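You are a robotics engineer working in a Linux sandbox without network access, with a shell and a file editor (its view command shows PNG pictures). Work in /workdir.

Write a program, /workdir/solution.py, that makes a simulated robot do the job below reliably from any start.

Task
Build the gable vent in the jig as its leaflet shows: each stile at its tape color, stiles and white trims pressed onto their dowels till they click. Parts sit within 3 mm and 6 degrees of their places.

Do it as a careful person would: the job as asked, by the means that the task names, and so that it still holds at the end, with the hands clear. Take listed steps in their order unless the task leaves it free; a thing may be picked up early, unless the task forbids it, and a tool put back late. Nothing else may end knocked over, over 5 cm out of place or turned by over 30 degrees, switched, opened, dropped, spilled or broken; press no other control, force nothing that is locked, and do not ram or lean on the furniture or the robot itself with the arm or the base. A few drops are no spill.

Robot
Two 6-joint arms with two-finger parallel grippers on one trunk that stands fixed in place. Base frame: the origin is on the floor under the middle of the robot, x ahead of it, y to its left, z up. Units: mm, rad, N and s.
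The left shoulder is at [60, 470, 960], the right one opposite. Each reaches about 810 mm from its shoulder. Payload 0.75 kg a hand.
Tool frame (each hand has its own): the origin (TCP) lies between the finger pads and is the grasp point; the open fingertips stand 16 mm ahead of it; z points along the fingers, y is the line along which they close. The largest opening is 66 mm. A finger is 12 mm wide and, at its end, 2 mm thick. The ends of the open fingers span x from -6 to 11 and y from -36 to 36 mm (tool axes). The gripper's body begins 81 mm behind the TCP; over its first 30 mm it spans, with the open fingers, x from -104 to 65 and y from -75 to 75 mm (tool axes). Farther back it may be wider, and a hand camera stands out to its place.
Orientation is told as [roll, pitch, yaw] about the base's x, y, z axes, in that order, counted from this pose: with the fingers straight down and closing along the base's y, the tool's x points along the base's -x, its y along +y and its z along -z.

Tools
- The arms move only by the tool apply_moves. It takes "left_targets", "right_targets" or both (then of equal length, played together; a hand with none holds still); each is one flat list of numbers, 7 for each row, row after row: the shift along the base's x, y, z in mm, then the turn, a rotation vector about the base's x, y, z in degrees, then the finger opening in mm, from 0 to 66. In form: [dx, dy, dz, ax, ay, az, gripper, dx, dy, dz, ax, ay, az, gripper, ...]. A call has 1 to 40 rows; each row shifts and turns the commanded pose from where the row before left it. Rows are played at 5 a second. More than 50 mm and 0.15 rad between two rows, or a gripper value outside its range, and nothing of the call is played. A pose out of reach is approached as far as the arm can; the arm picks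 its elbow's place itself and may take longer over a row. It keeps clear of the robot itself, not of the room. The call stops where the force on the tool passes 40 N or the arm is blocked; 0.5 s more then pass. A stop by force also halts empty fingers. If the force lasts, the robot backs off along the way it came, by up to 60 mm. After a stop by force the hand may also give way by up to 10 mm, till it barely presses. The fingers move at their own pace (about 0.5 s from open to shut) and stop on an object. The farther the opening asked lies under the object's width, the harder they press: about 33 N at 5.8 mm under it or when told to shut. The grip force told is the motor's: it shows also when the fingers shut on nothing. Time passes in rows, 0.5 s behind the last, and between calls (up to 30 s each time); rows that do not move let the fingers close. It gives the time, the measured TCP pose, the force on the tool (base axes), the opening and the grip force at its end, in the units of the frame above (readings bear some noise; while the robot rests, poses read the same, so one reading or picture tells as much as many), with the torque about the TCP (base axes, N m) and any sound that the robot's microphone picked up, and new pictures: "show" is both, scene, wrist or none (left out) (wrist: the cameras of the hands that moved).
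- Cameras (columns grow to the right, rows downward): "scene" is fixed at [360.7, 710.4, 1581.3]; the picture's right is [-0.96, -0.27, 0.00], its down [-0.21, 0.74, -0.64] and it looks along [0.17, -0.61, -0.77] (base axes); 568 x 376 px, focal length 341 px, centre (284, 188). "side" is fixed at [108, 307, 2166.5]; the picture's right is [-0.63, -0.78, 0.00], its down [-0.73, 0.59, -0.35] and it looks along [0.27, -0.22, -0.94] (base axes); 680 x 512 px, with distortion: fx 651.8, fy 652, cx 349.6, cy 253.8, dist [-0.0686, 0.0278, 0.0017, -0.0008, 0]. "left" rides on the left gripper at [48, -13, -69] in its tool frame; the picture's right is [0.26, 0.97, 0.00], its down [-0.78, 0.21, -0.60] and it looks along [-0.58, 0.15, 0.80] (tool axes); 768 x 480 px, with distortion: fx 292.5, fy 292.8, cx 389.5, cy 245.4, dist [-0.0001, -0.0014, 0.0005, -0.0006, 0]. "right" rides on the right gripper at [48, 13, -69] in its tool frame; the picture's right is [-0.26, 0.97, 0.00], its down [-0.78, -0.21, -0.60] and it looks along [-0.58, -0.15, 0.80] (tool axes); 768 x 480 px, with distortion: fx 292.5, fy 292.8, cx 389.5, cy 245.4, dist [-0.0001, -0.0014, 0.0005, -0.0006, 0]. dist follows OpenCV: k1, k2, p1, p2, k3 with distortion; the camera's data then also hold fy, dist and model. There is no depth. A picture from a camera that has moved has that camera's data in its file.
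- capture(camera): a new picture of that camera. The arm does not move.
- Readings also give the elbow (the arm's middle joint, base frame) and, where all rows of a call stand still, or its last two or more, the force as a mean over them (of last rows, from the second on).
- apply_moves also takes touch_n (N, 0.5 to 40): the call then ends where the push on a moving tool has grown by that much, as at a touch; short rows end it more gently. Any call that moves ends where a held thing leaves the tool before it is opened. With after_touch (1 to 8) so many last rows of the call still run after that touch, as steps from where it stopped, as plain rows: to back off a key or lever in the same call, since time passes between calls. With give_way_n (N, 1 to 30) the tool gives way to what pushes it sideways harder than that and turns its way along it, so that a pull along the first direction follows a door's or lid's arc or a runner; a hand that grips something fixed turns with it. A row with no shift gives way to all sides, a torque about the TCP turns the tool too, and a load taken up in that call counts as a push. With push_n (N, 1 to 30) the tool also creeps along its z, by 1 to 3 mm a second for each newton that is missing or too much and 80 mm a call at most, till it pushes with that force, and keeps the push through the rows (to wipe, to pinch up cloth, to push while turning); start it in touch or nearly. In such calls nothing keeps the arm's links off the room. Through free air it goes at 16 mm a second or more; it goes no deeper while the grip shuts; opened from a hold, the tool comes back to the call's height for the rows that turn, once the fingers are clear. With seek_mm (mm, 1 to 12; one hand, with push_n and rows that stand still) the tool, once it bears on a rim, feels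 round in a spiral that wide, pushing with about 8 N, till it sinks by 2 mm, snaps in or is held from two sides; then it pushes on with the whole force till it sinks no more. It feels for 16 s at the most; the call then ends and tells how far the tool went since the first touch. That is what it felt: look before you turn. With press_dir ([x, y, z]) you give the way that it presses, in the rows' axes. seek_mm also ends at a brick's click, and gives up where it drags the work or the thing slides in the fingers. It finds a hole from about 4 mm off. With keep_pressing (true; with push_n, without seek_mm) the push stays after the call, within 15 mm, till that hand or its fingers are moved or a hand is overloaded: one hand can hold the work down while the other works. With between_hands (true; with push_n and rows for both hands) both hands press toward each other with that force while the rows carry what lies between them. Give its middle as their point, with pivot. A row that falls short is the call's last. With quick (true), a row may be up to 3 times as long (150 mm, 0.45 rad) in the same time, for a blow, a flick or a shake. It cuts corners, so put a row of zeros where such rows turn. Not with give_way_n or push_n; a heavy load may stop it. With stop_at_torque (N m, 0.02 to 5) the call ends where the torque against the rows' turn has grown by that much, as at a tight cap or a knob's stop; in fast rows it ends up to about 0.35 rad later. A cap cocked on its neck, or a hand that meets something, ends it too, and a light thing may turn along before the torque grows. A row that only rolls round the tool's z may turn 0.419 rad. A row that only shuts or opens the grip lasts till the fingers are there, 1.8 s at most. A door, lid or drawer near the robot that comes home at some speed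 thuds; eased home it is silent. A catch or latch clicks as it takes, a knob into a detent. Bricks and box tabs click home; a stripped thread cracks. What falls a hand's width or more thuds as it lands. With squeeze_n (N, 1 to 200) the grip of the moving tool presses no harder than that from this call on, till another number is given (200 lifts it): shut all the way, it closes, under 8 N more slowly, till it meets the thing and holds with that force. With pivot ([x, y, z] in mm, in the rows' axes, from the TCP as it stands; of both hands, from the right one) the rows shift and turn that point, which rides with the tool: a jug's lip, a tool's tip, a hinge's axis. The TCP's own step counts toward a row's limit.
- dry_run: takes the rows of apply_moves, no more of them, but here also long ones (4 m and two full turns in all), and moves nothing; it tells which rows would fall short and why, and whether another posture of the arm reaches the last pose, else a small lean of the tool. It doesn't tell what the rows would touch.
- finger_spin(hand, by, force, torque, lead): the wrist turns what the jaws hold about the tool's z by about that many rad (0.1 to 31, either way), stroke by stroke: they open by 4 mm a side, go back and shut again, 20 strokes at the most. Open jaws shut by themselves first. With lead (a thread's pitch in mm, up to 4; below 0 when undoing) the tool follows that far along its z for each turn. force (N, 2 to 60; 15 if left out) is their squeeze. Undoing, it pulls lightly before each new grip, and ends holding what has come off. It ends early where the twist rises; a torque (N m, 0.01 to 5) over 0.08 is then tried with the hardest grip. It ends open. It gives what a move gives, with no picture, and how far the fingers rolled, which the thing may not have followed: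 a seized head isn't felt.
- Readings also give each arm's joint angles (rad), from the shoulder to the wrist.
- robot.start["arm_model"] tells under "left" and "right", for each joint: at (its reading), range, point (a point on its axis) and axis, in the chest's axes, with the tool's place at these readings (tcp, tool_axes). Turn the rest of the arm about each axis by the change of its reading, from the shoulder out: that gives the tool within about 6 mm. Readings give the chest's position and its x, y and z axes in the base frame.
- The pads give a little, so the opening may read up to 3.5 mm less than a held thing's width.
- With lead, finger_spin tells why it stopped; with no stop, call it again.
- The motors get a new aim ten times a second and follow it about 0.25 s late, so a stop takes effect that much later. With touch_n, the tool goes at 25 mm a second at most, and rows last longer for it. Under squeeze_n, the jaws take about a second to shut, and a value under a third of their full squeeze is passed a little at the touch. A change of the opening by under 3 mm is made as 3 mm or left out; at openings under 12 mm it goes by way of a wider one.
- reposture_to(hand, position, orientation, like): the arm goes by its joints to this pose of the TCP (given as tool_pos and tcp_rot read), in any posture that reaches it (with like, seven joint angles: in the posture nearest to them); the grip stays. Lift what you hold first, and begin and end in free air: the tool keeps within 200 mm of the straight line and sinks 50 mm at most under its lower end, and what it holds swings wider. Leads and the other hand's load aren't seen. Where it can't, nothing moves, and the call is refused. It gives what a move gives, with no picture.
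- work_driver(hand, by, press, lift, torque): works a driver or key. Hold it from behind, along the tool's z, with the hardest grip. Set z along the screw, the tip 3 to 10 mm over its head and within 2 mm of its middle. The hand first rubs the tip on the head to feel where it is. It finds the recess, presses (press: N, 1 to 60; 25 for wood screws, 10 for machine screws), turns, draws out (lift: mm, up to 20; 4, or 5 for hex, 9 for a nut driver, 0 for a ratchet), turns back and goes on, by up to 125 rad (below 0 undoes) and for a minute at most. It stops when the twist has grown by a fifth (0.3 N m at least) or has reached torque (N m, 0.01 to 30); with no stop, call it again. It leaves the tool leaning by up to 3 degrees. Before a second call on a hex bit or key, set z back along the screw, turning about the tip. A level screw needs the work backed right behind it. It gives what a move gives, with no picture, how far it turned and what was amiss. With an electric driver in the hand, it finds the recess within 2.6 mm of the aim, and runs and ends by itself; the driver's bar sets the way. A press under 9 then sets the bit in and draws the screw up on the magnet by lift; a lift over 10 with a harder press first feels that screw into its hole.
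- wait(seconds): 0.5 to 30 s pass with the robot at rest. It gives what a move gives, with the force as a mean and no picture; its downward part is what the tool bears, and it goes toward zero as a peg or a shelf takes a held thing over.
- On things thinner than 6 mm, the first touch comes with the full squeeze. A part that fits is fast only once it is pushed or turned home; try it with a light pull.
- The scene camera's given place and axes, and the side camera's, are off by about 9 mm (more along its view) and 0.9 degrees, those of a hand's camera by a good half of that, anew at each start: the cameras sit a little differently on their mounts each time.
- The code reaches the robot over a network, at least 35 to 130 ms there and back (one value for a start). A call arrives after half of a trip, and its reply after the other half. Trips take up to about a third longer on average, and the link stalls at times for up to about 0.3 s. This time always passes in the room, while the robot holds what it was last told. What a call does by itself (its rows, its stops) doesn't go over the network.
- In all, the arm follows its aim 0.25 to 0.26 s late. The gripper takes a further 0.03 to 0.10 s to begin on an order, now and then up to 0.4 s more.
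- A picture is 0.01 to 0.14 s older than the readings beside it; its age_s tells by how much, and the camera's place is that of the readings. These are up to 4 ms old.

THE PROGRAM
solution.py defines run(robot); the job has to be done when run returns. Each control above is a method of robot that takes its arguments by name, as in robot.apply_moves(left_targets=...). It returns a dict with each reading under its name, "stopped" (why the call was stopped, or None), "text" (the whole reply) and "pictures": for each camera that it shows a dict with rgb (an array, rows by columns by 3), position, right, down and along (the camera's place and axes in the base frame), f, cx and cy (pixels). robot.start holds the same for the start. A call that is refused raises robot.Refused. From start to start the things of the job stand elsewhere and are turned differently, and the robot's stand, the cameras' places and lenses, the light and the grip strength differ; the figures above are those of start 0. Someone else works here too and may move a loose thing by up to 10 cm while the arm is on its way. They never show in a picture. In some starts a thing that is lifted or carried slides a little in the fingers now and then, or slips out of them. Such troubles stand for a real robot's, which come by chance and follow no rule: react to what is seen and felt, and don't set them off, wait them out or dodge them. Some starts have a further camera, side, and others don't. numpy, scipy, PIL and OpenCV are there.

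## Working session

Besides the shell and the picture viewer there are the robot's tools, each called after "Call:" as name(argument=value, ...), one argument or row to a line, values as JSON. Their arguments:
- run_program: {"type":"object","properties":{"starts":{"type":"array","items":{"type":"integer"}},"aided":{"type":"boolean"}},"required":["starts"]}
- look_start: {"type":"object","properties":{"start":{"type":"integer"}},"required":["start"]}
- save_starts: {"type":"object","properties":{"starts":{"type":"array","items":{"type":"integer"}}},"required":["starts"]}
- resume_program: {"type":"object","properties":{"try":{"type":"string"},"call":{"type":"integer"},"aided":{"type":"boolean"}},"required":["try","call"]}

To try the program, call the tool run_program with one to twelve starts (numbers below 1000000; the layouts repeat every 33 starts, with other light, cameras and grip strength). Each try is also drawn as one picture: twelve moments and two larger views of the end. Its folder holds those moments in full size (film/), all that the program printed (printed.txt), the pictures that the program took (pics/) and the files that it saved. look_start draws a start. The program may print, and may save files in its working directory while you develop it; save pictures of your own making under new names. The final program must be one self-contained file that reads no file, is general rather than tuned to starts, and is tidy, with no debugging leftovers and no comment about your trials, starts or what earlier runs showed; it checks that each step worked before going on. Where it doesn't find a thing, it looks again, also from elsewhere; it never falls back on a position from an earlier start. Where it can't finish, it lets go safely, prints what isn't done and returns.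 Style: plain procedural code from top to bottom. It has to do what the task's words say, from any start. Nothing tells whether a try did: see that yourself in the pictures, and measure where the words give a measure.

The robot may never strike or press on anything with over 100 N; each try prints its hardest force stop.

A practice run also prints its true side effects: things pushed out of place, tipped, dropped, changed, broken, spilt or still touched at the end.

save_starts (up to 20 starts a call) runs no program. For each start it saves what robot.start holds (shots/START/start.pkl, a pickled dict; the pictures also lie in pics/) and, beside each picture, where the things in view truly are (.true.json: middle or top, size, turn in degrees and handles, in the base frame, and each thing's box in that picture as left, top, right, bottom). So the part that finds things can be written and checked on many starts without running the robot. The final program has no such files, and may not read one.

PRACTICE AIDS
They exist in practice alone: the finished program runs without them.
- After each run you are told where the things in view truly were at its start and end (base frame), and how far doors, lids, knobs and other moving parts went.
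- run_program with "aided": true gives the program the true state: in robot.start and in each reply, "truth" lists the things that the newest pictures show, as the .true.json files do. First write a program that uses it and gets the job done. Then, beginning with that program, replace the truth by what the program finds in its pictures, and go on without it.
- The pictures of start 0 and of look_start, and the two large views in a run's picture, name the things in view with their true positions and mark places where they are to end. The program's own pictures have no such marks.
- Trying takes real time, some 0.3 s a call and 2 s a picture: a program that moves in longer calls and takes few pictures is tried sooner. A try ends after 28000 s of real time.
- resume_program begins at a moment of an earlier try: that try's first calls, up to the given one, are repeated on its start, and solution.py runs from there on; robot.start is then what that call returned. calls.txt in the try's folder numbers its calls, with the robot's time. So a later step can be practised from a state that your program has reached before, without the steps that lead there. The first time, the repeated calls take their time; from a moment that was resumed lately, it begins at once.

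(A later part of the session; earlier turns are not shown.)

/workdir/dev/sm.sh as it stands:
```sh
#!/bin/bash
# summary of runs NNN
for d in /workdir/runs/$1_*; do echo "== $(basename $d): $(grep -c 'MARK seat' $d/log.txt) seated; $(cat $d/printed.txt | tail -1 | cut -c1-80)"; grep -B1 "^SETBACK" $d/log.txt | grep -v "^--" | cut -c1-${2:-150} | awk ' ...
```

Call:
run_program(
  starts=[66,75,95,76,74,80],
  aided=true,
)

```text
start 66: the program ran to its end; ended at 1665 s after 957 calls; force stops 0; side effects: none; picture: runs/028_start66/film.png
truly, at the start (base frame, mm): end board middle [638.0, -321.0, 773.0], turned -103.0 degrees; end board middle [671.0, -328.0, 773.0], turned -103.0 degrees; cedar slat middle [472.0, -283.0, 770.0], turned -103.0 degrees; cedar slat middle [505.0, -291.0, 770.0], turned -103.0 degrees; cedar slat middle [538.0, -298.0, 770.0], turned -103.0 degrees; cedar slat middle [571.0, -306.0, 770.0], turned -103.0 degrees; cedar slat middle [605.0, -313.0, 770.0], turned -103.0 degrees; blue taped stile middle [594.0, 169.0, 767.0], turned 0.0 degrees; green taped stile middle [642.0, 236.0, 767.0], turned 11.0 degrees; long trim middle [563.0, 323.0, 749.0], turned -3.0 degrees; long trim middle [556.0, 429.0, 749.0], turned 162.0 degrees; short trim middle [509.0, -491.0, 749.0], turned 172.0 degrees; short trim middle [639.0, -486.0, 749.0], turned -94.0 degrees; slat rack middle [571.0, -306.0, 750.0], turned -103.0 degrees; screen frame middle [580.0, -20.0, 753.0], turned -90.0 degrees
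truly, at the end (base frame, mm): end board middle [579.0, -139.0, 779.0], turned 180.0 degrees; end board middle [581.0, 99.0, 779.0], turned 0.0 degrees; cedar slat middle [580.0, 19.0, 772.0], turned 0.0 degrees; cedar slat middle [580.0, 59.0, 772.0], turned 180.0 degrees; cedar slat middle [579.0, -101.0, 772.0], turned 180.0 degrees; cedar slat middle [580.0, -61.0, 772.0], turned 0.0 degrees; cedar slat middle [580.0, -21.0, 772.0], turned 0.0 degrees; blue taped stile middle [501.0, -19.0, 779.0], turned -90.0 degrees; green taped stile middle [659.0, -20.0, 779.0], turned -90.0 degrees; long trim middle [498.0, -19.0, 805.0], turned -90.0 degrees; long trim middle [662.0, -20.0, 805.0], turned 90.0 degrees; short trim middle [579.0, -139.0, 805.0], turned 0.0 degrees; short trim middle [581.0, 99.0, 805.0], turned 0.0 degrees; slat rack middle [569.0, -305.0, 750.0], turned -103.0 degrees
DONE

start 75: the program ran to its end; ended at 2490 s after 1544 calls; force stops 0; side effects: gv long0 is still touched; picture: runs/028_start75/film.png
truly, at the start (base frame, mm): end board middle [600.0, -270.0, 773.0], turned -85.0 degrees; end board middle [634.0, -267.0, 773.0], turned -85.0 degrees; cedar slat middle [431.0, -284.0, 770.0], turned -85.0 degrees; cedar slat middle [465.0, -281.0, 770.0], turned -85.0 degrees; cedar slat middle [498.0, -278.0, 770.0], turned -85.0 degrees; cedar slat middle [532.0, -276.0, 770.0], turned -85.0 degrees; cedar slat middle [566.0, -273.0, 770.0], turned -85.0 degrees; blue taped stile middle [545.0, 180.0, 767.0], turned -8.0 degrees; green taped stile middle [629.0, 240.0, 767.0], turned 180.0 degrees; long trim middle [675.0, 312.0, 749.0], turned 2.0 degrees; long trim middle [556.0, 417.0, 749.0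], turned 6.0 degrees; short trim middle [527.0, -526.0, 749.0], turned -148.0 degrees; short trim middle [707.0, -428.0, 749.0], turned 62.0 degrees; slat rack middle [532.0, -276.0, 750.0], turned -85.0 degrees; screen frame middle [580.0, -20.0, 753.0], turned -90.0 degrees
truly, at the end (base frame, mm): end board middle [581.0, -139.0, 779.0], turned -180.0 degrees; end board middle [581.0, 99.0, 779.0], turned 0.0 degrees; cedar slat middle [581.0, -102.0, 772.0], turned 180.0 degrees; cedar slat middle [580.0, -62.0, 772.0], turned 0.0 degrees; cedar slat middle [581.0, -22.0, 772.0], turned 0.0 degrees; cedar slat middle [582.0, 18.0, 772.0], turned 180.0 degrees; cedar slat middle [581.0, 58.0, 772.0], turned 0.0 degrees; blue taped stile middle [502.0, -20.0, 779.0], turned -90.0 degrees; green taped stile middle [660.0, -20.0, 779.0], turned -90.0 degrees; long trim middle [401.0, 388.0, 972.0], turned -12.0 degrees; long trim middle [556.0, 417.0, 749.0], turned 6.0 degrees; short trim middle [527.0, -526.0, 749.0], turned -148.0 degrees; short trim middle [707.0, -428.0, 749.0], turned 62.0 degrees; slat rack middle [528.0, -276.0, 750.0], turned -86.0 degrees
GAVE UP 9 long trim

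start 95: the program ran to its end; ended at 1153 s after 610 calls; force stops 0; side effects: none; picture: runs/028_start95/film.png
truly, at the start (base frame, mm): end board middle [630.0, -248.0, 773.0], turned -104.0 degrees; end board middle [663.0, -256.0, 773.0], turned -104.0 degrees; cedar slat middle [465.0, -207.0, 770.0], turned -104.0 degrees; cedar slat middle [498.0, -215.0, 770.0], turned -104.0 degrees; cedar slat middle [531.0, -223.0, 770.0], turned -104.0 degrees; cedar slat middle [564.0, -231.0, 770.0], turned -104.0 degrees; cedar slat middle [597.0, -240.0, 770.0], turned -104.0 degrees; blue taped stile middle [545.0, 233.0, 767.0], turned 6.0 degrees; green taped stile middle [554.0, 298.0, 767.0], turned 5.0 degrees; long trim middle [598.0, 390.0, 749.0], turned -11.0 degrees; long trim middle [533.0, 524.0, 749.0], turned -167.0 degrees; short trim middle [442.0, -461.0, 749.0], turned 65.0 degrees; short trim middle [734.0, -400.0, 749.0], turned 85.0 degrees; slat rack middle [564.0, -231.0, 750.0], turned -104.0 degrees; screen frame middle [530.0, 30.0, 753.0], turned -90.0 degrees
truly, at the end (base frame, mm): end board middle [531.0, -87.0, 779.0], turned 180.0 degrees; end board middle [530.0, 150.0, 779.0], turned 0.0 degrees; cedar slat middle [530.0, -11.0, 772.0], turned 0.0 degrees; cedar slat middle [562.0, -139.0, 752.0], turned -6.0 degrees; cedar slat middle [531.0, 29.0, 772.0], turned 180.0 degrees; cedar slat middle [530.0, 69.0, 772.0], turned 180.0 degrees; cedar slat middle [530.0, -51.0, 772.0], turned 0.0 degrees; blue taped stile middle [451.0, 31.0, 779.0], turned -90.0 degrees; green taped stile middle [609.0, 31.0, 779.0], turned -90.0 degrees; long trim middle [598.0, 390.0, 749.0], turned -11.0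 degrees; long trim middle [533.0, 524.0, 749.0], turned -167.0 degrees; short trim middle [442.0, -461.0, 749.0], turned 65.0 degrees; short trim middle [734.0, -400.0, 749.0], turned 85.0 degrees; slat rack middle [553.0, -242.0, 750.0], turned -101.0 degrees
GAVE UP 8 slat

start 76: the program ran to its end; ended at 1462 s after 830 calls; force stops 0; side effects: none; picture: runs/028_start76/film.png
truly, at the start (base frame, mm): end board middle [583.0, -238.0, 773.0], turned -98.0 degrees; end board middle [617.0, -242.0, 773.0], turned -98.0 degrees; cedar slat middle [415.0, -213.0, 770.0], turned -98.0 degrees; cedar slat middle [448.0, -218.0, 770.0], turned -98.0 degrees; cedar slat middle [482.0, -223.0, 770.0], turned -98.0 degrees; cedar slat middle [516.0, -228.0, 770.0], turned -98.0 degrees; cedar slat middle [549.0, -233.0, 770.0], turned -98.0 degrees; blue taped stile middle [508.0, 273.0, 767.0], turned -7.0 degrees; green taped stile middle [679.0, 350.0, 767.0], turned -180.0 degrees; long trim middle [537.0, 420.0, 749.0], turned -1.0 degrees; long trim middle [451.0, 531.0, 749.0], turned 167.0 degrees; short trim middle [399.0, -388.0, 749.0], turned 95.0 degrees; short trim middle [499.0, -431.0, 749.0], turned -116.0 degrees; screen frame middle [480.0, 80.0, 753.0], turned -90.0 degrees; slat rack middle [516.0, -228.0, 750.0], turned -98.0 degrees
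truly, at the end (base frame, mm): end board middle [481.0, -39.0, 779.0], turned 180.0 degrees; end board middle [481.0, 200.0, 779.0], turned 0.0 degrees; cedar slat middle [481.0, -1.0, 772.0], turned 0.0 degrees; cedar slat middle [481.0, 39.0, 772.0], turned 0.0 degrees; cedar slat middle [481.0, 79.0, 772.0], turned 0.0 degrees; cedar slat middle [481.0, 119.0, 772.0], turned 0.0 degrees; cedar slat middle [482.0, 159.0, 772.0], turned 0.0 degrees; blue taped stile middle [402.0, 81.0, 779.0], turned -90.0 degrees; green taped stile middle [560.0, 81.0, 779.0], turned -90.0 degrees; long trim middle [399.0, 81.0, 805.0], turned -90.0 degrees; long trim middle [563.0, 81.0, 805.0], turned -90.0 degrees; short trim middle [481.0, -39.0, 805.0], turned 0.0 degrees; short trim middle [481.0, 200.0, 805.0], turned 180.0 degrees; slat rack middle [512.0, -229.0, 750.0], turned -99.0 degrees
DONE

start 74: the program ran to its end; ended at 1466 s after 781 calls; force stops 0; side effects: none; picture: runs/028_start74/film.png
truly, at the start (base frame, mm): end board middle [526.0, -136.0, 773.0], turned -93.0 degrees; end board middle [560.0, -138.0, 773.0], turned -93.0 degrees; cedar slat middle [357.0, -129.0, 770.0], turned -93.0 degrees; cedar slat middle [391.0, -130.0, 770.0], turned -93.0 degrees; cedar slat middle [424.0, -132.0, 770.0], turned -93.0 degrees; cedar slat middle [458.0, -133.0, 770.0], turned -93.0 degrees; cedar slat middle [492.0, -135.0, 770.0], turned -93.0 degrees; blue taped stile middle [505.0, 330.0, 767.0], turned 7.0 degrees; green taped stile middle [546.0, 411.0, 767.0], turned 0.0 degrees; long trim middle [477.0, 474.0, 749.0], turned -4.0 degrees; long trim middle [440.0, 574.0, 749.0], turned 176.0 degrees; short trim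 middle [358.0, -347.0, 749.0], turned 118.0 degrees; short trim middle [638.0, -306.0, 749.0], turned 126.0 degrees; screen frame middle [480.0, 130.0, 753.0], turned -90.0 degrees; slat rack middle [458.0, -133.0, 750.0], turned -93.0 degrees
truly, at the end (base frame, mm): end board middle [481.0, 248.0, 779.0], turned 0.0 degrees; end board middle [481.0, 10.0, 779.0], turned 180.0 degrees; cedar slat middle [482.0, 47.0, 772.0], turned 180.0 degrees; cedar slat middle [481.0, 87.0, 772.0], turned 0.0 degrees; cedar slat middle [480.0, 127.0, 772.0], turned 0.0 degrees; cedar slat middle [482.0, 167.0, 772.0], turned 0.0 degrees; cedar slat middle [481.0, 207.0, 772.0], turned 0.0 degrees; blue taped stile middle [402.0, 129.0, 779.0], turned -90.0 degrees; green taped stile middle [560.0, 129.0, 779.0], turned -90.0 degrees; long trim middle [399.0, 129.0, 805.0], turned 90.0 degrees; long trim middle [563.0, 129.0, 805.0], turned 90.0 degrees; short trim middle [481.0, 10.0, 805.0], turned 0.0 degrees; short trim middle [481.0, 248.0, 805.0], turned 0.0 degrees; slat rack middle [458.0, -134.0, 750.0], turned -92.0 degrees; screen frame middle [481.0, 129.0, 753.0], turned -90.0 degrees
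DONE

start 80: the program ran to its end; ended at 1427 s after 819 calls; force stops 0; side effects: none; picture: runs/028_start80/film.png
truly, at the start (base frame, mm): end board middle [558.0, -368.0, 773.0], turned -83.0 degrees; end board middle [592.0, -364.0, 773.0], turned -83.0 degrees; cedar slat middle [389.0, -389.0, 770.0], turned -83.0 degrees; cedar slat middle [423.0, -385.0, 770.0], turned -83.0 degrees; cedar slat middle [457.0, -380.0, 770.0], turned -83.0 degrees; cedar slat middle [491.0, -376.0, 770.0], turned -83.0 degrees; cedar slat middle [524.0, -372.0, 770.0], turned -83.0 degrees; blue taped stile middle [433.0, 126.0, 767.0], turned 8.0 degrees; green taped stile middle [466.0, 203.0, 767.0], turned 4.0 degrees; long trim middle [470.0, 281.0, 749.0], turned 0.0 degrees; long trim middle [456.0, 410.0, 749.0], turned 146.0 degrees; short trim middle [436.0, -530.0, 749.0], turned 153.0 degrees; short trim middle [699.0, -389.0, 749.0], turned -142.0 degrees; screen frame middle [480.0, -70.0, 753.0], turned -90.0 degrees; slat rack middle [491.0, -376.0, 750.0], turned -83.0 degrees
truly, at the end (base frame, mm): end board middle [481.0, -190.0, 779.0], turned 0.0 degrees; end board middle [481.0, 48.0, 779.0], turned 180.0 degrees; cedar slat middle [482.0, -153.0, 772.0], turned 180.0 degrees; cedar slat middle [480.0, -33.0, 772.0], turned 0.0 degrees; cedar slat middle [482.0, -113.0, 772.0], turned 0.0 degrees; cedar slat middle [482.0, -73.0, 772.0], turned 180.0 degrees; cedar slat middle [481.0, 7.0, 772.0], turned 0.0 degrees; blue taped stile middle [402.0, -71.0, 779.0], turned -90.0 degrees; green taped stile middle [560.0, -71.0, 779.0], turned -90.0 degrees; long trim middle [399.0, -71.0, 805.0], turned 90.0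 degrees; long trim middle [563.0, -71.0, 805.0], turned -90.0 degrees; short trim middle [481.0, -190.0, 805.0], turned 0.0 degrees; short trim middle [699.0, -389.0, 749.0], turned -142.0 degrees; slat rack middle [487.0, -377.0, 750.0], turned -82.0 degrees
GAVE UP 12 short trim
```

```bash
cd /workdir; dev/sm.sh 028 130
```

```text
== 028_start66: 13 seated; DONE
    long trim: the left hand does not get to its place @ 629 211
    long trim: the left hand does not get to its place @ 675 219
    long trim: the left hand does not get to its place @ 786 247
== 028_start74: 13 seated; DONE
== 028_start75: 9 seated; GAVE UP 9 long trim
    green stile: the green stile does not go in @ 113 79
    green stile: the green stile does not go in @ 120 81
    green stile: the green stile does not go in @ 127 83
    green stile: the green stile does not go in @ 136 85
    green stile: the green stile does not go in @ 146 87
    green stile: the green stile does not go in @ 156 89
    green stile: the green stile does not go in @ 166 91
    green stile: the green stile does not go in @ 174 93
    green stile: the green stile does not go in @ 181 95
    green stile: the green stile does not go in @ 188 97
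    green stile: the green stile does not go in @ 197 99
    green stile: the green stile does not go in @ 204 101
    long trim: the long trim has slipped out of the left hand @ 768 238
    long trim: the long trim does not go in @ 873 274
    long trim: the right hand does not get to its place @ 910 282
    long trim: the right hand does not get to its place @ 929 284
    long trim: the right hand does not get to its place @ 986 298
    long trim: the long trim does not go in @ 1059 318
    long trim: the long trim does not go in @ 1132 338
    long trim: the right hand does not get to its place @ 1193 352
    long trim: the long trim does not go in @ 1263 372
    long trim: the right hand does not get to its place @ 1309 380
    long trim: the long trim does not go in @ 1368 394
    long trim: the long trim does not go in @ 1375 396
    long trim: the long trim does not go in @ 1402 404
    long trim: the left hand does not get to its place @ 1466 417
    long trim: the long trim does not go in @ 1537 437
== 028_start76: 13 seated; DONE
== 028_start80: 12 seated; GAVE UP 12 short trim
    slat: the slat has slipped out of the right hand @ 329 126
    slat: the slat has slipped out of the right hand @ 434 158
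    short trim: no way found to take up a short trim @ 800 250
    short trim: no way found to take up a short trim @ 801 250
    short trim: no way found to take up a short trim @ 802 250
    short trim: no way found to take up a short trim @ 803 250
    short trim: no way found to take up a short trim @ 804 250
    short trim: no way found to take up a short trim @ 805 250
    short trim: no way found to take up a short trim @ 806 250
    short trim: no way found to take up a short trim @ 807 250
    short trim: no way found to take up a short trim @ 808 250
    short trim: no way found to take up a short trim @ 809 250
    short trim: no way found to take up a short trim @ 810 250
    short trim: no way found to take up a short trim @ 811 250
    short trim: no way found to take up a short trim @ 812 250
    short trim: no way found to take up a short trim @ 813 250
    short trim: no way found to take up a short trim @ 814 250
== 028_start95: 8 seated; GAVE UP 8 slat
    slat: the slat is not seen in the hand @ 516 186
    slat: the slat is not seen in the hand @ 526 188
    slat: the slat has slipped out of the right hand @ 534 188
    slat: the hand does not get round the slat @ 558 200
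    slat: the hand does not get round the slat @ 582 212
    slat: no way found to take up a slat @ 596 221
    slat: no way found to take up a slat @ 597 221
    slat: no way found to take up a slat @ 598 221
    slat: no way found to take up a slat @ 599 221
    slat: no way found to take up a slat @ 600 221
    slat: no way found to take up a slat @ 601 221
    slat: no way found to take up a slat @ 602 221
    slat: no way found to take up a slat @ 603 221
    slat: no way found to take up a slat @ 604 221
    slat: no way found to take up a slat @ 605 221
```

```bash
cd /workdir; grep -v " fit \| search \| spot \| sight \| rack \[" runs/028_start75/log.txt | cut -c1-200 | awk '/MARK known/{p=1} p' | head -90
```

```text
MARK known 60
  plan green stile left w22x-1a-10 21.4 pick 60
      resting green stile [-1.5 -0.1  0.6  0.2 -0.7 -0.8] True
      resting green stile [ 1.4  0.4 -0.2 -0.1  0.3  0.7] True
      closed left 21.1 of 22.0 squeeze 33.4
  plan green stile left w22x-1a-10 21.1 set down 74
      hold change [-0.2  0.   0.5  0.4  0.4 -0.1]
  plan green stile left w6x-80a0 15.4 pick 93
      resting green stile [ 4.   0.2  1.7  0.3  0.  -0.6] True
      resting green stile [ 0.3 -0.   0.2 -0.1  0.1  0. ] True
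      closed left 4.7 of 6.0 squeeze 33.1
  plan green stile left w6x-80a0 15.2 seat 105
      entry 0.0 0.0 4.0
      hold change [-0.6 -7.9 -2.1 -0.1  0.2 -5.1]
green stile: the green stile does not go in
SETBACK 113 79 [([651.0, -17.0, 809.0], -95, [782.0, 837.0])]
  plan green stile left w6x-80a0 17.2 seat 114
      entry 0.0 0.0 4.0
      hold change [ 0.  -0.6 -0.1  0.6  0.1 -0.2]
green stile: the green stile does not go in
SETBACK 120 81 [([658.0, -18.0, 811.0], -90, [784.0, 838.0])]
  plan green stile left w6x-80a0 19.2 seat 121
      entry 0.0 0.0 4.0
      hold change [ 0.  -0.2 -0.2  0.1 -0.1 -0.2]
green stile: the green stile does not go in
SETBACK 127 83 [([659.0, -20.0, 815.0], -90, [787.0, 843.0])]
  plan green stile left w6x-80a0 21.2 seat 128
      entry 0.0 0.0 4.0
      hold change [-0.8 -0.3 -2.7 -1.4 -0.  -0.2]
green stile: the green stile does not go in
SETBACK 136 85 [([657.0, -18.0, 802.0], -90, [773.0, 831.0])]
  plan green stile left w6x-80a0 23.2 seat 138
      entry 0.0 0.0 4.0
      hold change [-1.1  1.4  1.   1.7  0.7  0. ]
green stile: the green stile does not go in
SETBACK 146 87 [([661.0, -22.0, 827.0], -90, [799.0, 855.0])]
  plan green stile left w6x-80a0 25.2 seat 147
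      entry 0.0 0.0 4.0
      hold change [ 0.2 -0.8 -0.6 -0.   0.4 -0.5]
green stile: the green stile does not go in
SETBACK 156 89 [([657.0, -19.0, 810.0], -90, [781.0, 839.0])]
  plan green stile left w6x-80a0 27.2 seat 157
      entry 0.0 0.0 4.0
      hold change [ 0.  -0.2  0.1 -0.5 -0.   0.2]
green stile: the green stile does not go in
SETBACK 166 91 [([657.0, -18.0, 804.0], -90, [776.0, 833.0])]
  plan green stile left w6x-80a0 29.2 seat 168
      entry 0.0 0.0 4.0
      hold change [-0.   0.7  0.2  0.9  0.1  0.1]
green stile: the green stile does not go in
SETBACK 174 93 [([659.0, -21.0, 816.0], -90, [789.0, 843.0])]
  plan green stile left w6x-80a0 31.2 seat 175
      entry 0.0 0.0 4.0
      hold change [ 0.1 -0.4 -0.2 -0.5  0.  -0.1]
green stile: the green stile does not go in
SETBACK 181 95 [([659.0, -18.0, 813.0], -89, [786.0, 841.0])]
  plan green stile left w6x-80a0 33.2 seat 182
      entry 0.0 0.0 4.0
      hold change [-0.3  0.2 -0.2  0.6  0.   0. ]
green stile: the green stile does not go in
SETBACK 188 97 [([658.0, -18.0, 808.0], -90, [780.0, 835.0])]
  plan green stile left w6x-80a0 35.2 seat 189
      entry 0.0 0.0 4.0
      hold change [0.2 0.2 0.4 0.1 0.  0. ]
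green stile: the green stile does not go in
SETBACK 197 99 [([662.0, -22.0, 826.0], -89, [797.0, 855.0])]
  plan green stile left w6x-80a0 37.2 seat 198
      entry 0.0 0.0 4.0
      hold change [-0.3  0.3 -0.5  0.1  0.1  0.1]
green stile: the green stile does not go in
SETBACK 204 101 [([659.0, -20.0, 815.0], -90, [787.0, 843.0])]
  plan green stile left w6x-80a0 38.2 set down 205
      hold change [ 0.3 -0.1 -0.4  0.1  0.3 -0.2]
  plan green stile left w22x3a30 15.9 pick 219
      resting green stile [ 0.1 -0.5  1.8  0.5 -0.3 -0.7] True
      resting green stile [ 0.2  2.  -0.3  0.1  0.1  0.3] True
      closed left 21.4 of 22.0 squeeze 32.7
  plan green stile left w22x3a30 15.9 pass 234
      hold change [-2.6  0.9  1.   0.7  0.2 -0.4]
      hold change [ 0.9 -1.6 -0.4 -0.  -0.3 -0.1]
      closed right 4.7 of 6.0 squeeze 32.5
  plan green stile right w6x80a0 12.8 seat 250
      entry 0.0 0.0 1.0
      hold change [-1.7 -2.2 -1.4 -0.7 -0.5  2.3]
      hold change [ 0.   0.1 -0.6  0.   0.   0.1]
      seen at [-0.1 -0.1 19.9 -0.1  0.6 19.9]
      felt [-0.6  0.  13.4 -0.6  0.  11.6] [-3.8 -3.1  1.3]
      hold change [ 0.1  0.1  0.  -0.  -0.   0.1]
      seen at [-0.5 -0.  13.3 -0.5  0.3 11.6]
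  >> 273 the right tool went since the first touch: [-0.7, 0.5, -1.2] | heard: snap | stopped in row 2 (right hand): it sank and bears again, or is held from two sides; the commanded pose is now the m
```

```bash
cd /workdir; grep -v " fit \| search \| spot \| sight \| rack \[" runs/028_start75/log.txt | cut -c1-190 | awk '/MARK seat8/{p=1} p' | head -150
```

```text
MARK seat8 758
  plan long trim left w40x-20a30 21.0 pick 758
      resting long trim [ 0.3 -0.  -0.5 -0.2 -0.1 -0.1] True
      resting long trim [ 0.  -0.5  0.2 -0.1  0.  -0. ] True
      holes -0.010107517 0.1
      closed left 39.4 of 40.0 squeeze 33.2
  >> 768 stopped in row 9 (left hand): the held thing left the tool; the commanded pose is now the measured one
long trim: the long trim has slipped out of the left hand
SETBACK 768 238 [([671.0, 314.0, 749.0], 3, [740.0, 758.0]), ([556.0, 417.0, 749.0], 6, [740.0, 758.0])]
      guess 1.73 [669.46 311.98 759.61] [1.   0.05 0.  ] [-0.01  0.21 -0.98]
      guess 1.68 [671.58 313.4  755.07] [-1.   -0.05  0.01] [-0.01 -0.   -1.  ]
      guess 1.4 [669.03 311.15 761.53] [1.   0.05 0.02] [-0.01  0.41 -0.91]
      guess 1.35 [701.27 313.07 762.42] [1.   0.05 0.04] [ 0.03  0.21 -0.98]
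   again long trim True [669.52 313.47 749.12] 2.891850408259218
  plan long trim left w40x-20a30 21.0 pick 783
      resting long trim [-0.4  0.6  0.7 -0.5 -0.2 -0.1] True
      resting long trim [-0.7 -1.1 -0.3 -0.2 -0.   0.1] True
      holes -0.007092476 0.1
      closed left 39.4 of 40.0 squeeze 32.7
  plan long trim left w40x-20a30 21.0 pass 794
      hold change [ 0.3  0.6 -2.6  1.   1.1  0.1]
      hold change [ 1.7 -0.5 -0.6  0.2  0.1  0. ]
      closed right 39.4 of 40.0 squeeze 33.3
  plan long trim right w40x60a-40 16.0 seat 811
      entry 0.0 24.0 5.0
      hold change [-3.1 -0.3  1.6 -0.5  0.3  0.3]
      hold change [-0.2 -0.2  0.2 -0.1 -0.1  0. ]
      seen at [-0.2 -0.1 15.2 -0.2 -0.1 15.8]
      felt [-0.8  0.7 10.6 -0.8  0.8 10.1] [-10.4  -5.2   2.4]
      hold change [-0.1  0.4 -0.1 -0.1  0.   0.1]
      seen at [-0.9  1.  10.5 -0.9  1.4  9.9]
  >> 833 the right tool went since the first touch: [-1.6, -0.3, -3.1]
      hold change [ 1.3 -0.2  0.2 -0.3 -1.3  0.2]
      seen at [-0.1  0.6  8.8 -0.2 -1.   9.1]
      hold change [-0.7  0.3  1.   0.2  1.3 -0.2]
      seen at [-1.1  0.9 20.  -1.1  0.1 15.2]
      felt [-2.   0.5 10.8 -2.   2.5 10.6] [-7.6 -3.7  1.3]
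      hold change [ 0.5 -0.1  0.6  0.   0.4 -0.1]
      seen at [-1.5  0.5 12.  -1.5  2.2 10.5]
  >> 850 the right tool went since the first touch: [-6.3, -6.4, -3.7]
      hold change [ 0.5  0.5 -1.1  0.  -1.8 -0.4]
      seen at [ 4.2 -7.4 12.8  4.2 -3.7 10.4]
      hold change [-0.6  0.7  0.4  0.4  1.  -0.2]
      seen at [-1.6  2.1 18.1 -1.7  0.9 14.5]
      felt [-1.4  1.8  9.6 -1.4  1.4  8.6] [-11.8  -4.5   3.6]
      hold change [ 0.3 -0.6  0.3 -0.3 -0.   0.1]
      seen at [-1.1  1.1  9.8 -1.1  1.   8.9]
  >> 870 the right tool went since the first touch: [-7.7, -9.0, -2.0]
      hold change [ 0.2 -0.3  0.5 -0.3 -1.1  0.2]
      seen at [  8.1 -13.7  15.4   7.9  -5.3  10.9]
long trim: the long trim does not go in
SETBACK 873 274 [([645.0, -37.0, 812.0], -87, [796.0, 828.0]), ([556.0, 417.0, 749.0], 6, [740.0, 758.0])]
  plan long trim right w40x60a-40 18.0 seat 875
      entry 0.0 24.0 5.0
      hold change [-0.4  0.3  1.7  0.1  2.4 -0.3]
      hold change [-0.2  0.1  0.2  0.4 -0.   0.1]
      seen at [-0.8  1.1 17.7 -0.8  0.7 17.2]
      felt [-0.9  0.2  9.3 -0.9  0.7  8. ] [-13.7  -7.3   5.8]
      hold change [ 0.5  0.1 -0.2 -0.1 -0.1  0. ]
      seen at [-0.4  0.3  8.9 -0.4  0.8  8.1]
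  >> 895 the right tool went since the first touch: [-3.7, -3.5, -0.9]
      hold change [-0.1 -0.1  0.4  0.  -0.7 -0. ]
      seen at [ 3.2 -4.3 11.1  3.2 -2.5  9.6]
long trim: the right hand does not get to its place
SETBACK 910 282 [([656.0, -22.0, 813.0], -90, [796.0, 830.0]), ([556.0, 417.0, 749.0], 6, [740.0, 758.0])]
  plan long trim right w40x60a-40 20.0 seat 912
      entry 0.0 24.0 5.0
      hold change [-0.  -0.2  0.7 -0.2  0.9 -0. ]
long trim: the right hand does not get to its place
SETBACK 929 284 [([657.0, -20.0, 814.0], -90, [797.0, 831.0]), ([556.0, 417.0, 749.0], 6, [740.0, 758.0])]
  plan long trim right w40x60a-40 22.0 seat 931
      entry 0.0 24.0 5.0
      hold change [-0.5  0.3 -0.3  0.4 -0.1 -0.2]
      hold change [ 0.8 -0.3 -0.2 -0.3 -0.1  0.1]
      seen at [ 0.6 -1.2 15.3  0.6 -0.9 15.9]
      felt [-0.3 -0.2  8.7 -0.3  0.2  7.8] [-14.6  -8.1   4.7]
      hold change [ 0.   0.4  0.3 -0.  -0.   0. ]
      seen at [-0.3  0.2  8.9 -0.3  0.6  8.1]
  >> 951 the right tool went since the first touch: [-0.4, 0.5, -1.0]
      hold change [ 0.7 -0.2 -0.3  0.2 -1.3 -0. ]
      seen at [-0.3 -0.2  9.1 -0.3  0.1  8.2]
      hold change [-0.5  0.1  0.4  0.2  0.9 -0.1]
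      seen at [-1.   0.8 19.8 -1.   1.  15.6]
      felt [-0.8  0.9  9.1 -0.8  1.7  9.4] [-8.2 -4.5  2.7]
      hold change [ 0.   0.2  0.5 -0.   0.1  0. ]
      seen at [-0.7  1.   9.8 -0.7  2.   9.6]
  >> 971 the right tool went since the first touch: [-6.1, -5.7, -2.2]
      hold change [ 0.1 -0.1 -0.7 -0.1 -1.7 -0.2]
      seen at [ 4.4 -6.9 12.5  4.3 -4.4 10.6]
long trim: the right hand does not get to its place
SETBACK 986 298 [([657.0, -21.0, 816.0], -90, [799.0, 833.0]), ([556.0, 417.0, 749.0], 6, [740.0, 758.0])]
  plan long trim right w40x60a-40 24.0 seat 988
      entry 0.0 24.0 5.0
      hold change [-0.7  0.8  0.7  0.2  0.7 -0.2]
      hold change [ 0.2  0.6 -0.3  0.4  0.1  0. ]
      seen at [-1.1 -1.5 16.2 -1.1 -0.4 15.8]
      felt [-0.9  4.7 11.4 -0.9  4.5 11.3] [-6.3 -2.1  0.2]
      hold change [ 0.1 -1.3  0.2 -0.2  0.   0.1]
      seen at [-0.7  3.2 11.6 -0.7  3.4 11.4]
  >> 1010 the right tool went since the first touch: [-5.7, -2.0, -5.5]
      hold change [ 1.8  0.   0.2 -0.4 -0.9  0. ]
      seen at [ 1.  -4.  11.   1.  -1.6  9.1]
      hold change [-0.1  0.6  0.3  0.2  0.5 -0.1]
      seen at [-0.8  0.7 19.  -0.8  0.5 17. ]
      felt [-1.7  1.  11.8 -1.7  1.7 10.2] [-14.3  -8.2   6.3]
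      hold change [ 1.7 -0.7 -2.4  0.2 -0.4  0.2]
      seen at [0.  0.  8.8 0.  1.3 8.4]
  >> 1036 right hand out of reach, approached as far as the arm can: row 2 (row 2: joint 2 at its end (1 is at the shoulder); short by 0.0 mm and 0.0 rad) | the right tool went since the fir
      hold change [ 0.1  0.   0.2  0.1 -0.3 -0.2]
      seen at [ 2.5  8.1 11.8  2.5  9.8 11.1]
      hold change [-0.4  0.4  0.5  0.1  0.7 -0. ]
      seen at [-0.1  1.  18.5 -0.1  1.1 16.1]
      felt [-0.4  0.4  8.5 -0.4  0.8  8. ] [-13.   -6.4   4. ]
      hold change [ 0.3 -0.1 -0.  -0.1  0.   0. ]
      seen at [-0.1  0.2  8.5 -0.1  0.8  7.9]
  >> 1056 the right tool went since the first touch: [-3.3, -3.4, -0.7]
      hold change [-0.5 -0.4  0.2 -0.2 -0.8  0.2]
      seen at [ 2.7 -6.4 11.7  2.7 -1.8  8.9]
long trim: the long trim does not go in
SETBACK 1059 318 [([649.0, -28.0, 812.0], -88, [796.0, 828.0]), ([556.0, 417.0, 749.0], 6, [740.0, 758.0])]
  plan long trim right w40x60a-40 26.0 seat 1061
      entry 0.0 24.0 5.0
      hold change [-1.2  0.3  1.5  0.1  2.  -0.2]
      hold change [ 0.4  1.4  0.5  0.4  0.5 -0.1]
      seen at [ 0.1  0.5 17.2  0.1  1.1 15.3]
      felt [-1.2  1.2  8.8 -1.2  1.9  8. ] [-7.  -3.5  2.8]
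      hold change [ 0.6 -1.3  0.3 -0.3  0.   0.1]
      seen at [-0.6 -0.2  9.1 -0.6  0.9  8.2]
  >> 1089 right hand out of reach, approached as far as the arm can: row 2 (row 2: joint 2 at its end (1 is at the shoulder); short by 0.0 mm and 0.0 rad) | the right tool went since the fir
      hold change [ 0.5 -0.2 -0.3 -0.  -0.7 -0. ]
      seen at [ 4.1  2.6 11.4  4.   7.6 10.9]
      hold change [-1.   1.3  0.7  0.5  1.1 -0. ]
      seen at [-0.2  2.3 17.3 -0.2  1.7 13.6]
      felt [-1.3  1.6  8.7 -1.3  1.9  8.2] [-8.7 -3.3  2.2]
      hold change [ 0.6 -1.2  0.2 -0.4  0.1  0.1]
      seen at [-0.7  0.2  9.1 -0.7  0.9  8.2]
  >> 1109 right hand out of reach, approached as far as the arm can: row 2 (row 2: joint 2 at its end (1 is at the shoulder); short by 0.0 mm and 0.0 rad) | the right tool went since the fir
      hold change [ 0.  -0.4 -1.6 -0.3 -3.1  0.2]
      seen at [ 2.4 -2.9 10.   2.4 -1.9  9. ]
      hold change [-0.3  0.4  0.1  0.1  0.8 -0.2]
      seen at [-0.3  0.  16.6 -0.3 -0.4 14.9]
      felt [-1.1 -0.3  9.9 -1.2  0.8  7.8] [-11.5  -6.2   5.9]
      hold change [ 0.5  0.1 -0.1 -0.2 -0.3  0. ]
      seen at [-0.7 -0.3  9.3 -0.7  0.9  8.3]
  >> 1129 right hand out of reach, approached as far as the arm can: row 2 (row 2: joint 2 at its end (1 is at the shoulder); short by 0.0 mm and 0.0 rad) | the right tool went since the fir
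      hold change [ 0.8 -0.4  0.   0.1 -0.5  0.3]
      seen at [ 4.6  2.2 11.6  4.5  7.3 10.7]
long trim: the long trim does not go in
SETBACK 1132 338 [([653.0, -25.0, 812.0], -88, [796.0, 829.0]), ([556.0, 417.0, 749.0], 6, [740.0, 758.0])]
  plan long trim right w40x60a-40 28.0 seat 1134
```

```bash
cd /workdir; grep -v " fit \| search \| spot \| sight \| rack \[" runs/028_start66/log.txt | cut -c1-170 | awk '/MARK seat8/{p=1} /MARK seat10/{p=0} p' | grep -v "hold change\|resting\|holes\|closed" | head -70
```

```text
MARK seat8 558
  plan long trim left w40x100a-40 22.6 pick 558
  plan long trim left w40x100a-40 21.6 seat 567
      entry 1.0 24.0 5.0
      seen at [ 0.2 -0.1 16.9  0.2 -0.4 15.8]
      felt [ 2.   2.1  9.8  2.   1.5 10.8] [-12.6   6.4   6.9]
      seen at [1.4 1.9 9.4 1.4 1.7 9.1]
  >> 592 the left tool went since the first touch: [-0.1, 1.4, -1.2]
      seen at [0.  1.9 9.5 0.  1.1 8.2]
      seen at [-0.1 -0.1 16.6 -0.1 -0.5 18.6]
      felt [ 1.5  1.3  9.7  1.5 -0.1 10.9] [-9.3  5.   4.6]
      seen at [1.3 1.7 9.7 1.3 0.9 8.2]
  >> 614 the left tool went since the first touch: [-6.1, 6.4, -0.9]
      seen at [-5.1 -3.5 12.5 -5.5  9.7 10.9]
long trim: the left hand does not get to its place
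SETBACK 629 211 [([563.0, 323.0, 749.0], -3, [740.0, 758.0]), ([655.0, -17.0, 814.0], 90, [797.0, 832.0])]
  plan long trim left w40x-100a40 21.6 seat 631
      entry 0.0 24.0 5.0
      seen at [ 0.4  0.7 16.8  0.4  0.6 16.3]
      felt [ 1.1  1.3  9.8  1.1  0.9 10.7] [-8.6  4.1  3.6]
      seen at [ 1.1  1.5  9.8  1.1  1.4 10.1]
  >> 660 the left tool went since the first touch: [-0.9, 2.5, -0.8]
      seen at [-1.4  0.9 10.4 -1.5  6.2 11.6]
long trim: the left hand does not get to its place
SETBACK 675 219 [([563.0, 323.0, 749.0], -3, [740.0, 758.0]), ([655.0, -18.0, 815.0], 90, [798.0, 831.0])]
  plan long trim left w40x-99a50 27.4 pass 677
  plan long trim right w40x79a-50 18.0 seat 697
      entry 0.0 24.0 5.0
      seen at [-0.4  0.5 16.5 -0.4  0.3 16.3]
      felt [-1.4 -0.1  9.2 -1.4  0.8  8.3] [-12.2  -5.9   5.6]
      seen at [-1.3  0.6  8.7 -1.3  1.4  8.5]
  >> 713 the right tool went since the first touch: [-1.5, -2.6, -1.4]
      seen at [ 0.5 -2.4 10.   0.5  0.2  8.8]
      seen at [ 0.1 -0.2 18.   0.1  0.6 15.9]
      felt [-2.3  0.6  9.9 -2.3  1.7  8.9] [-9.5 -4.2  3.6]
      seen at [-1.8  1.1  9.4 -1.8  1.6  9.2]
  >> 730 right hand out of reach, approached as far as the arm can: row 2 (row 2: joint 2 at its end (1 is at the shoulder); short by 0.0 mm and 0.0 rad) | the right tool
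      seen at [-0.7  0.4  7.  -0.7  1.8  7.2]
      seated at [ 0.5  1.3  2.9  0.5 -0.4  3. ] [ 0.5 -0.  -0.5]
      push at 28 cost 4.1 lean 50
      press right 4 [-2.2 -1.6  6.1] [ 1.   1.   1.6 -0.8  0.  -0.1] [ 1.1  1.8 -0.3]
  >> 747 heard: snap, snap
      press right 30 [-7.1 -5.3 23.1] [ 1.3 10.  16.4 -7.   0.4  0.1] [15.3 11.3 -3. ]
      press right 1 [5.2 4.3 8.3] [ 0.4  3.1  7.6 -3.3  0.1  0.3] [ 6.3  4.5 -2.6]
      seated at [0.7 0.9 1.1 0.7 0.1 0.1] [ 0.7  0.3 -0.2]
MARK seat9 755
  plan long trim left w40x20a-20 4.4 pick 755
  plan long trim left w40x20a-20 4.4 seat 766
      entry 1.0 0.0 1.0
long trim: the left hand does not get to its place
SETBACK 786 247 [([499.0, -20.0, 825.0], -90, [815.0, 835.0]), ([662.0, -21.0, 805.0], 89, [796.0, 814.0])]
  plan long trim left w40x-20a20 4.4 seat 788
      entry 0.0 0.0 1.0
      seen at [ 1.  -0.7 14.8  1.  -0.5 15.3]
      felt [-0.1  0.4  7.6 -0.1 -0.   7.7] [-3.2  3.3  2. ]
      seen at [0.2 0.5 7.4 0.2 0.  7.4]
  >> 815 the left tool went since the first touch: [0.3, 0.5, -2.5]
      seen at [-0.2  0.8  1.4 -0.2 -0.8  1.2]
      push at 0 cost 0.5 lean 15
      press right 4 [-0.4  0.1  6.7] [-0.1 -2.1  0.8  0.7 -0.1  0.1] [ 1.7  1.5 -0.3]
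  >> 828 heard: snap
      press right 26 [-6.8 -6.3 27. ] [ -0.5 -13.2   5.1   4.2  -0.1   0. ] [10.3  9.7 -1.6]
      press right 1 [1.2 1.9 6.4] [ 0.6 -2.8  2.1  1.2  0.1  0.1] [ 2.8  1.7 -1.3]
      seated at [ 0.4 -0.3  0.9  0.4 -0.2  0.8] [0.5 0.  0. ]
```

```bash
cd /workdir; grep -v " fit \| search \| spot \| sight \| rack \[" runs/028_start95/log.txt | cut -c1-190 | awk '/MARK seat7/{p=1} p' | head -60; cat dev/p4_arm.py
```

```text
MARK seat7 496
  plan slat right w8x32a-40 5.5 pick 496
      resting slat [ 1.3  0.7 -1.2 -0.8 -0.   0. ] True
      resting slat [-0.9 -0.2 -0.2  0.4  0.2 -0.3] True
      closed right 6.7 of 8.0 squeeze 32.9
  plan slat right w8x32a-40 5.5 pass 508
slat: the slat is not seen in the hand
SETBACK 516 186 [([530.0, -12.0, 772.0], 0, [751.0, 793.0]), ([480.0, 36.0, 911.0], -22, [847.0, 975.0]), ([530.0, 28.0, 772.0], 180, [751.0, 793.0]), ([529.0, 68.0, 772.0], 180, [751.0, 793
  plan slat right w8x32a-40 5.6 pass 517
slat: the slat is not seen in the hand
SETBACK 526 188 [([530.0, -12.0, 772.0], 0, [751.0, 793.0]), ([461.0, 155.0, 904.0], 143, [829.0, 979.0]), ([530.0, 28.0, 772.0], 180, [751.0, 793.0]), ([529.0, 68.0, 772.0], 180, [751.0, 79
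  plan slat right w8x32a-40 6.9 pass 527
  >> 534 stopped in row 15 (right hand): the held thing left the tool; the commanded pose is now the measured one
slat: the slat has slipped out of the right hand
SETBACK 534 188 [([530.0, -12.0, 772.0], 0, [751.0, 793.0]), ([558.0, -130.0, 755.0], -4, [746.0, 763.0]), ([530.0, 28.0, 772.0], 180, [751.0, 793.0]), ([529.0, 68.0, 772.0], 180, [751.0, 79
      guess 1.5 [ 558.52 -155.75  747.51] [ 1.   -0.07 -0.01] [0.07 0.95 0.31]
      guess 1.41 [ 557.04 -156.24  752.15] [ 1.   -0.07 -0.04] [0.08 0.99 0.1 ]
      guess 1.36 [ 560.51 -109.87  767.86] [-1.    0.08  0.03] [-0.08 -0.95 -0.31]
      guess 1.34 [ 563.34 -109.3   759.83] [-0.99  0.1  -0.09] [-0.07 -0.95 -0.31]
   again slat True [ 559.72 -132.12  753.25] 175.83122608733254
  plan slat right w49x3a-90 16.2 pick 548
      resting slat [ 0.6 -1.3  1.   0.7  0.2 -0.2] True
      resting slat [-0.2  0.3 -0.5  0.5  0.1 -0.1] True
slat: the hand does not get round the slat
SETBACK 558 200 [([530.0, -11.0, 772.0], 0, [751.0, 793.0]), ([558.0, -129.0, 755.0], -4, [746.0, 763.0]), ([531.0, 29.0, 772.0], 180, [751.0, 793.0]), ([530.0, 69.0, 772.0], 180, [751.0, 79
      guess 1.33 [ 560.17 -119.83  759.22] [-0.99  0.1   0.02] [-0.1  -0.95 -0.31]
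      guess 1.28 [ 554.7  -167.14  745.44] [ 0.99 -0.12  0.04] [0.11 0.99 0.1 ]
      guess 1.26 [ 556.64 -121.65  764.21] [-0.99  0.11 -0.  ] [-0.09 -0.86 -0.5 ]
      guess 1.23 [ 557.93 -122.29  767.77] [-0.99  0.12  0.06] [-0.13 -0.86 -0.5 ]
   again slat True [ 557.5  -142.16  749.82] -6.020303652991196
  plan slat right w49x33a90 19.4 pick 573
      resting slat [ 0.8  0.2 -0.8  0.   0.1  0.3] True
      resting slat [ 0.3  0.3  0.5  1.7 -0.2 -0.8] True
slat: the hand does not get round the slat
SETBACK 582 212 [([530.0, -11.0, 772.0], 0, [751.0, 793.0]), ([564.0, -138.0, 752.0], -5, [739.0, 766.0]), ([531.0, 29.0, 772.0], 180, [751.0, 793.0]), ([530.0, 69.0, 772.0], 180, [751.0, 79
      guess 1.59 [ 560.49 -163.5   741.24] [ 0.99 -0.11  0.01] [0.11 0.95 0.31]
      guess 1.35 [ 562.39 -165.45  743.64] [ 0.99 -0.11  0.01] [0.11 0.99 0.1 ]
      guess 1.33 [ 559.44 -163.31  747.37] [ 0.99 -0.11 -0.01] [0.11 0.94 0.31]
      guess 1.3 [ 561.59 -166.01  747.74] [ 0.99 -0.13 -0.06] [0.13 0.99 0.1 ]
   again slat True [ 563.89 -141.14  750.41] -6.4931247116654065
slat: no way found to take up a slat
SETBACK 596 221 [([530.0, -11.0, 772.0], 0, [751.0, 793.0]), ([562.0, -139.0, 752.0], -6, [740.0, 764.0]), ([531.0, 29.0, 772.0], 180, [751.0, 793.0]), ([530.0, 69.0, 772.0], 180, [751.0, 79
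slat: no way found to take up a slat
SETBACK 597 221 [([530.0, -11.0, 772.0], 0, [751.0, 793.0]), ([562.0, -139.0, 752.0], -6, [740.0, 764.0]), ([531.0, 29.0, 772.0], 180, [751.0, 793.0]), ([530.0, 69.0, 772.0], 180, [751.0, 79
slat: no way found to take up a slat
SETBACK 598 221 [([530.0, -11.0, 772.0], 0, [751.0, 793.0]), ([562.0, -139.0, 752.0], -6, [740.0, 764.0]), ([531.0, 29.0, 772.0], 180, [751.0, 793.0]), ([530.0, 69.0, 772.0], 180, [751.0, 79
slat: no way found to take up a slat
SETBACK 599 221 [([530.0, -11.0, 772.0], 0, [751.0, 793.0]), ([562.0, -139.0, 752.0], -6, [740.0, 764.0]), ([531.0, 29.0, 772.0], 180, [751.0, 793.0]), ([530.0, 69.0, 772.0], 180, [751.0, 79
slat: no way found to take up a slat
SETBACK 600 221 [([530.0, -11.0, 772.0], 0, [751.0, 793.0]), ([562.0, -139.0, 752.0], -6, [740.0, 764.0]), ([531.0, 29.0, 772.0], 180, [751.0, 793.0]), ([530.0, 69.0, 772.0], 180, [751.0, 79
slat: no way found to take up a slat
SETBACK 601 221 [([530.0, -11.0, 772.0], 0, [751.0, 793.0]), ([562.0, -139.0, 752.0], -6, [740.0, 764.0]), ([531.0, 29.0, 772.0], 180, [751.0, 793.0]), ([530.0, 69.0, 772.0], 180, [751.0, 79
slat: no way found to take up a slat
SETBACK 602 221 [([530.0, -11.0, 772.0], 0, [751.0, 793.0]), ([562.0, -139.0, 752.0], -6, [740.0, 764.0]), ([531.0, 29.0, 772.0], 180, [751.0, 793.0]), ([530.0, 69.0, 772.0], 180, [751.0, 79
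slat: no way found to take up a slat
SETBACK 603 221 [([530.0, -11.0, 772.0], 0, [751.0, 793.0]), ([562.0, -139.0, 752.0], -6, [740.0, 764.0]), ([531.0, 29.0, 772.0], 180, [751.0, 793.0]), ([530.0, 69.0, 772.0], 180, [751.0, 79
slat: no way found to take up a slat
SETBACK 604 221 [([530.0, -11.0, 772.0], 0, [751.0, 793.0]), ([562.0, -139.0, 752.0], -6, [740.0, 764.0]), ([531.0, 29.0, 772.0], 180, [751.0, 793.0]), ([530.0, 69.0, 772.0], 180, [751.0, 79
slat: no way found to take up a slat
SETBACK 605 221 [([530.0, -11.0, 772.0], 0, [751.0, 793.0]), ([562.0, -139.0, 752.0], -6, [740.0, 764.0]), ([531.0, 29.0, 772.0], 180, [751.0, 793.0]), ([530.0, 69.0, 772.0], 180, [751.0, 79


# ---------------------------------------------------------------- the arms

UPPER_ARM = np.array([60.0, 0.0, 300.0])
FOREARM = 300.0
HAND = 199.7
WIDE_OPEN = 66.0
FINGER_TIP = 16.0
JOINT_LOW = np.array([-2.9, -1.7, 0.42, -2.9, 0.2, -2.95])
JOINT_HIGH = np.array([2.9, 1.19, 2.7, 2.9, 2.12, 2.95])
LEVERS = np.array([600.0, 600.0, 400.0, 200.0, 200.0, 80.0])


def turns(axis, angles):
    """Rotation matrices about y (1) or z (2)."""
    i, j = (2, 0) if axis == 1 else (0, 1)
    R = np.zeros(np.shape(angles) + (3, 3))
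    R[..., axis, axis] = 1
    R[..., i, i] = R[..., j, j] = np.cos(angles)
    R[..., j, i] = np.sin(angles)
    R[..., i, j] = -np.sin(angles)
    return R


def chain(arm, q):
    """Elbow, wrist and tool pose for joint angles, as the robot itself reckons them."""
    A = turns(2, q[..., 0]) @ turns(1, q[..., 1])
    elbow = arm.shoulder + A @ UPPER_ARM
    A = A @ turns(1, q[..., 2])
    wrist = elbow + FOREARM * A[..., 2]
    A = A @ turns(2, q[..., 3]) @ turns(1, q[..., 4]) @ turns(2, q[..., 5])
    T = np.zeros(q.shape[:-1] + (4, 4))
    T[..., :3, :3], T[..., :3, 3], T[..., 3, 3] = A, wrist + HAND * A[..., 2], 1
    return elbow, wrist, T


def solve(arm, T):
    """Joint angles (elbow up) for tool poses as the robot reckons them; too far gives a straight elbow."""
    w = T[..., :3, 3] - HAND * T[..., :3, 2] - arm.shoulder
    out, far, upper = np.hypot(w[..., 0], w[..., 1]), np.linalg.norm(w, axis=-1), np.linalg.norm(UPPER_ARM)
    swing = np.arctan2(w[..., 1], w[..., 0])
    lift = np.arctan2(out, w[..., 2]) - np.arccos(np.clip((upper ** 2 + far ** 2 - FOREARM ** 2) / (2 * upper * far), -1, 1))
    fore = np.arctan2(out - upper * np.sin(lift), w[..., 2] - upper * np.cos(lift))
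    lift = lift - np.arctan2(UPPER_ARM[0], UPPER_ARM[2])
    M = np.swapaxes(turns(2, swing) @ turns(1, fore), -1, -2) @ T[..., :3, :3]
    return np.stack([swing, lift, fore - lift, np.arctan2(M[..., 1, 2], M[..., 0, 2]),
                     np.arccos(np.clip(M[..., 2, 2], -1, 1)), np.arctan2(M[..., 2, 1], -M[..., 2, 0])], -1)


def tool_at(arm, q=None):
    """Where the tool really is at these joint readings."""
    return arm.base @ chain(arm, (arm.q if q is None else q) + arm.offsets)[2]


def joints_for(arm, T):
    q = solve(arm, inv(arm.base) @ T) - arm.offsets
    return (q + np.pi) % (2 * np.pi) - np.pi


def leeway(q):
    """How far (rad) the joints stay inside their working range; below zero is out of reach."""
    return np.minimum(q - JOINT_LOW, JOINT_HIGH - q).min(-1)


def take_readings(arm, reply):
    R = Rotation.from_euler("xyz", reply[arm.side + "_tcp_rot"]).as_matrix() @ np.diag([-1.0, 1.0, -1.0])
    arm.read = pose(R, reply[arm.side + "_tool_pos"])
    mirror = -1 if arm.side == "left" else 1
    arm.joints = [float(a) for a in reply[arm.side + "_joint angles"]]
    coarse = np.delete(arm.joints, 2) * [mirror, 1, 1, mirror, 1, mirror]
    fine = solve(arm, arm.read)
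    arm.q = fine if np.abs(fine - coarse).max() < 0.02 else coarse
    arm.opening = reply[arm.side + "_opening"]
    arm.squeeze = reply[arm.side + "_grip_force"]
    arm.force = np.array(reply[arm.side + "_wrist_force"], float)


def make_arm(side, start):
    arm = Bag(side=side, shoulder=np.array([60.0, 470.0 if side == "left" else -470.0, 960.0]),
              base=np.eye(4), offsets=np.zeros(6), errors=np.zeros(18), sights=[], fingers_seen=None,
              sag=np.zeros(6), way=np.zeros(6), grip=WIDE_OPEN, held=None, hold=None, width=0.0, claims=[],
              unsure=True, wary=False, unseen=0)
    take_readings(arm, start)
    view = make_view(start["pictures"][side])
    arm.lens = {k: getattr(view, k) for k in ("fx", "fy", "cx", "cy", "w", "h", "dist", "widest")}
    arm.told_mount = inv(arm.read) @ view.told
    arm.mount = arm.told_mount.copy()
    return arm


def set_errors(arm, errors):
    """Errors of the stand (6), the joints' zeros (6) and the camera's mount (6), each in units of its usual size."""
    size = np.r_[7, 7, 7, np.radians([0.5, 0.5, 0.5, 1, 1, 1, 3, 3, 4]), 4, 4, 8, np.radians([0.6, 0.6, 0.6])]
    x = errors * size
    arm.errors = errors
    arm.base = nudged(np.eye(4), x[:6], arm.shoulder)
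    arm.offsets = x[6:12]
    arm.mount = arm.told_mount @ nudged(np.eye(4), x[12:], np.zeros(3))


def pose_miss(A, B, centre):
    D = A @ inv(B)
    return np.r_[carry(D, centre) - centre, cv2.Rodrigues(D[:3, :3])[0].ravel()]


def note_sight(world, view, result):
    """Keeps a camera pose that was measured against the frame, for the calibration of its arm."""
    spread = result.spread[result.slot[id(view)], result.slot[id(view)]]
    lever = np.eye(6)
    lever[:3, 3:] = cross_matrix(carry(view.T, (0, 0, 85)) - result.centre)
    spread = spread + lever @ np.diag([0.5] * 3 + [np.radians(0.12)] * 3) ** 2 @ lever.T
    to_frame = inv(world.frame.T)
    view.arm.sights.append(Bag(q=view.q, T=to_frame @ view.T, centre=carry(to_frame, result.centre),
                               weight=np.linalg.cholesky(np.linalg.inv(spread)).T))


def sight_misses(arm, frame_pose):
    cameras = tool_at(arm, np.array([s.q for s in arm.sights]).reshape(-1, 6)) @ arm.mount
    misses = [s.weight @ pose_miss(T, frame_pose @ s.T, carry(frame_pose, s.centre)) for s, T in zip(arm.sights, cameras)]
    if arm.fingers_seen is not None:
        miss = pose_miss(inv(arm.mount), inv(arm.fingers_seen), carry(inv(arm.mount), (0, 0, FINGER_TIP)))
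        misses.append(miss / np.r_[0.5, 0.5, 1.5, np.radians([0.8, 0.8, 0.5])])
    return np.concatenate([m / (1 + m @ m / 40) ** 0.25 for m in misses] + [arm.errors])


def calibrate(world, arms, move_frame=False):
    """Fits the arms' errors (and at first the frame's place) to all that their cameras have measured."""
    start = world.frame.T

    def misses(x):
        if move_frame:
            world.frame.T = shift(10 * x[-3], 10 * x[-2], 0) @ start @ spin(EZ, x[-1])
        for i, arm in enumerate(arms):
            set_errors(arm, x[18 * i:18 * i + 18].copy())
        return np.concatenate([sight_misses(arm, world.frame.T) for arm in arms] + [0.01 * x[-3:]])

    x = np.concatenate([arm.errors for arm in arms] + [np.zeros(3)])
    misses(least_squares(misses, x, max_nfev=6).x)
```

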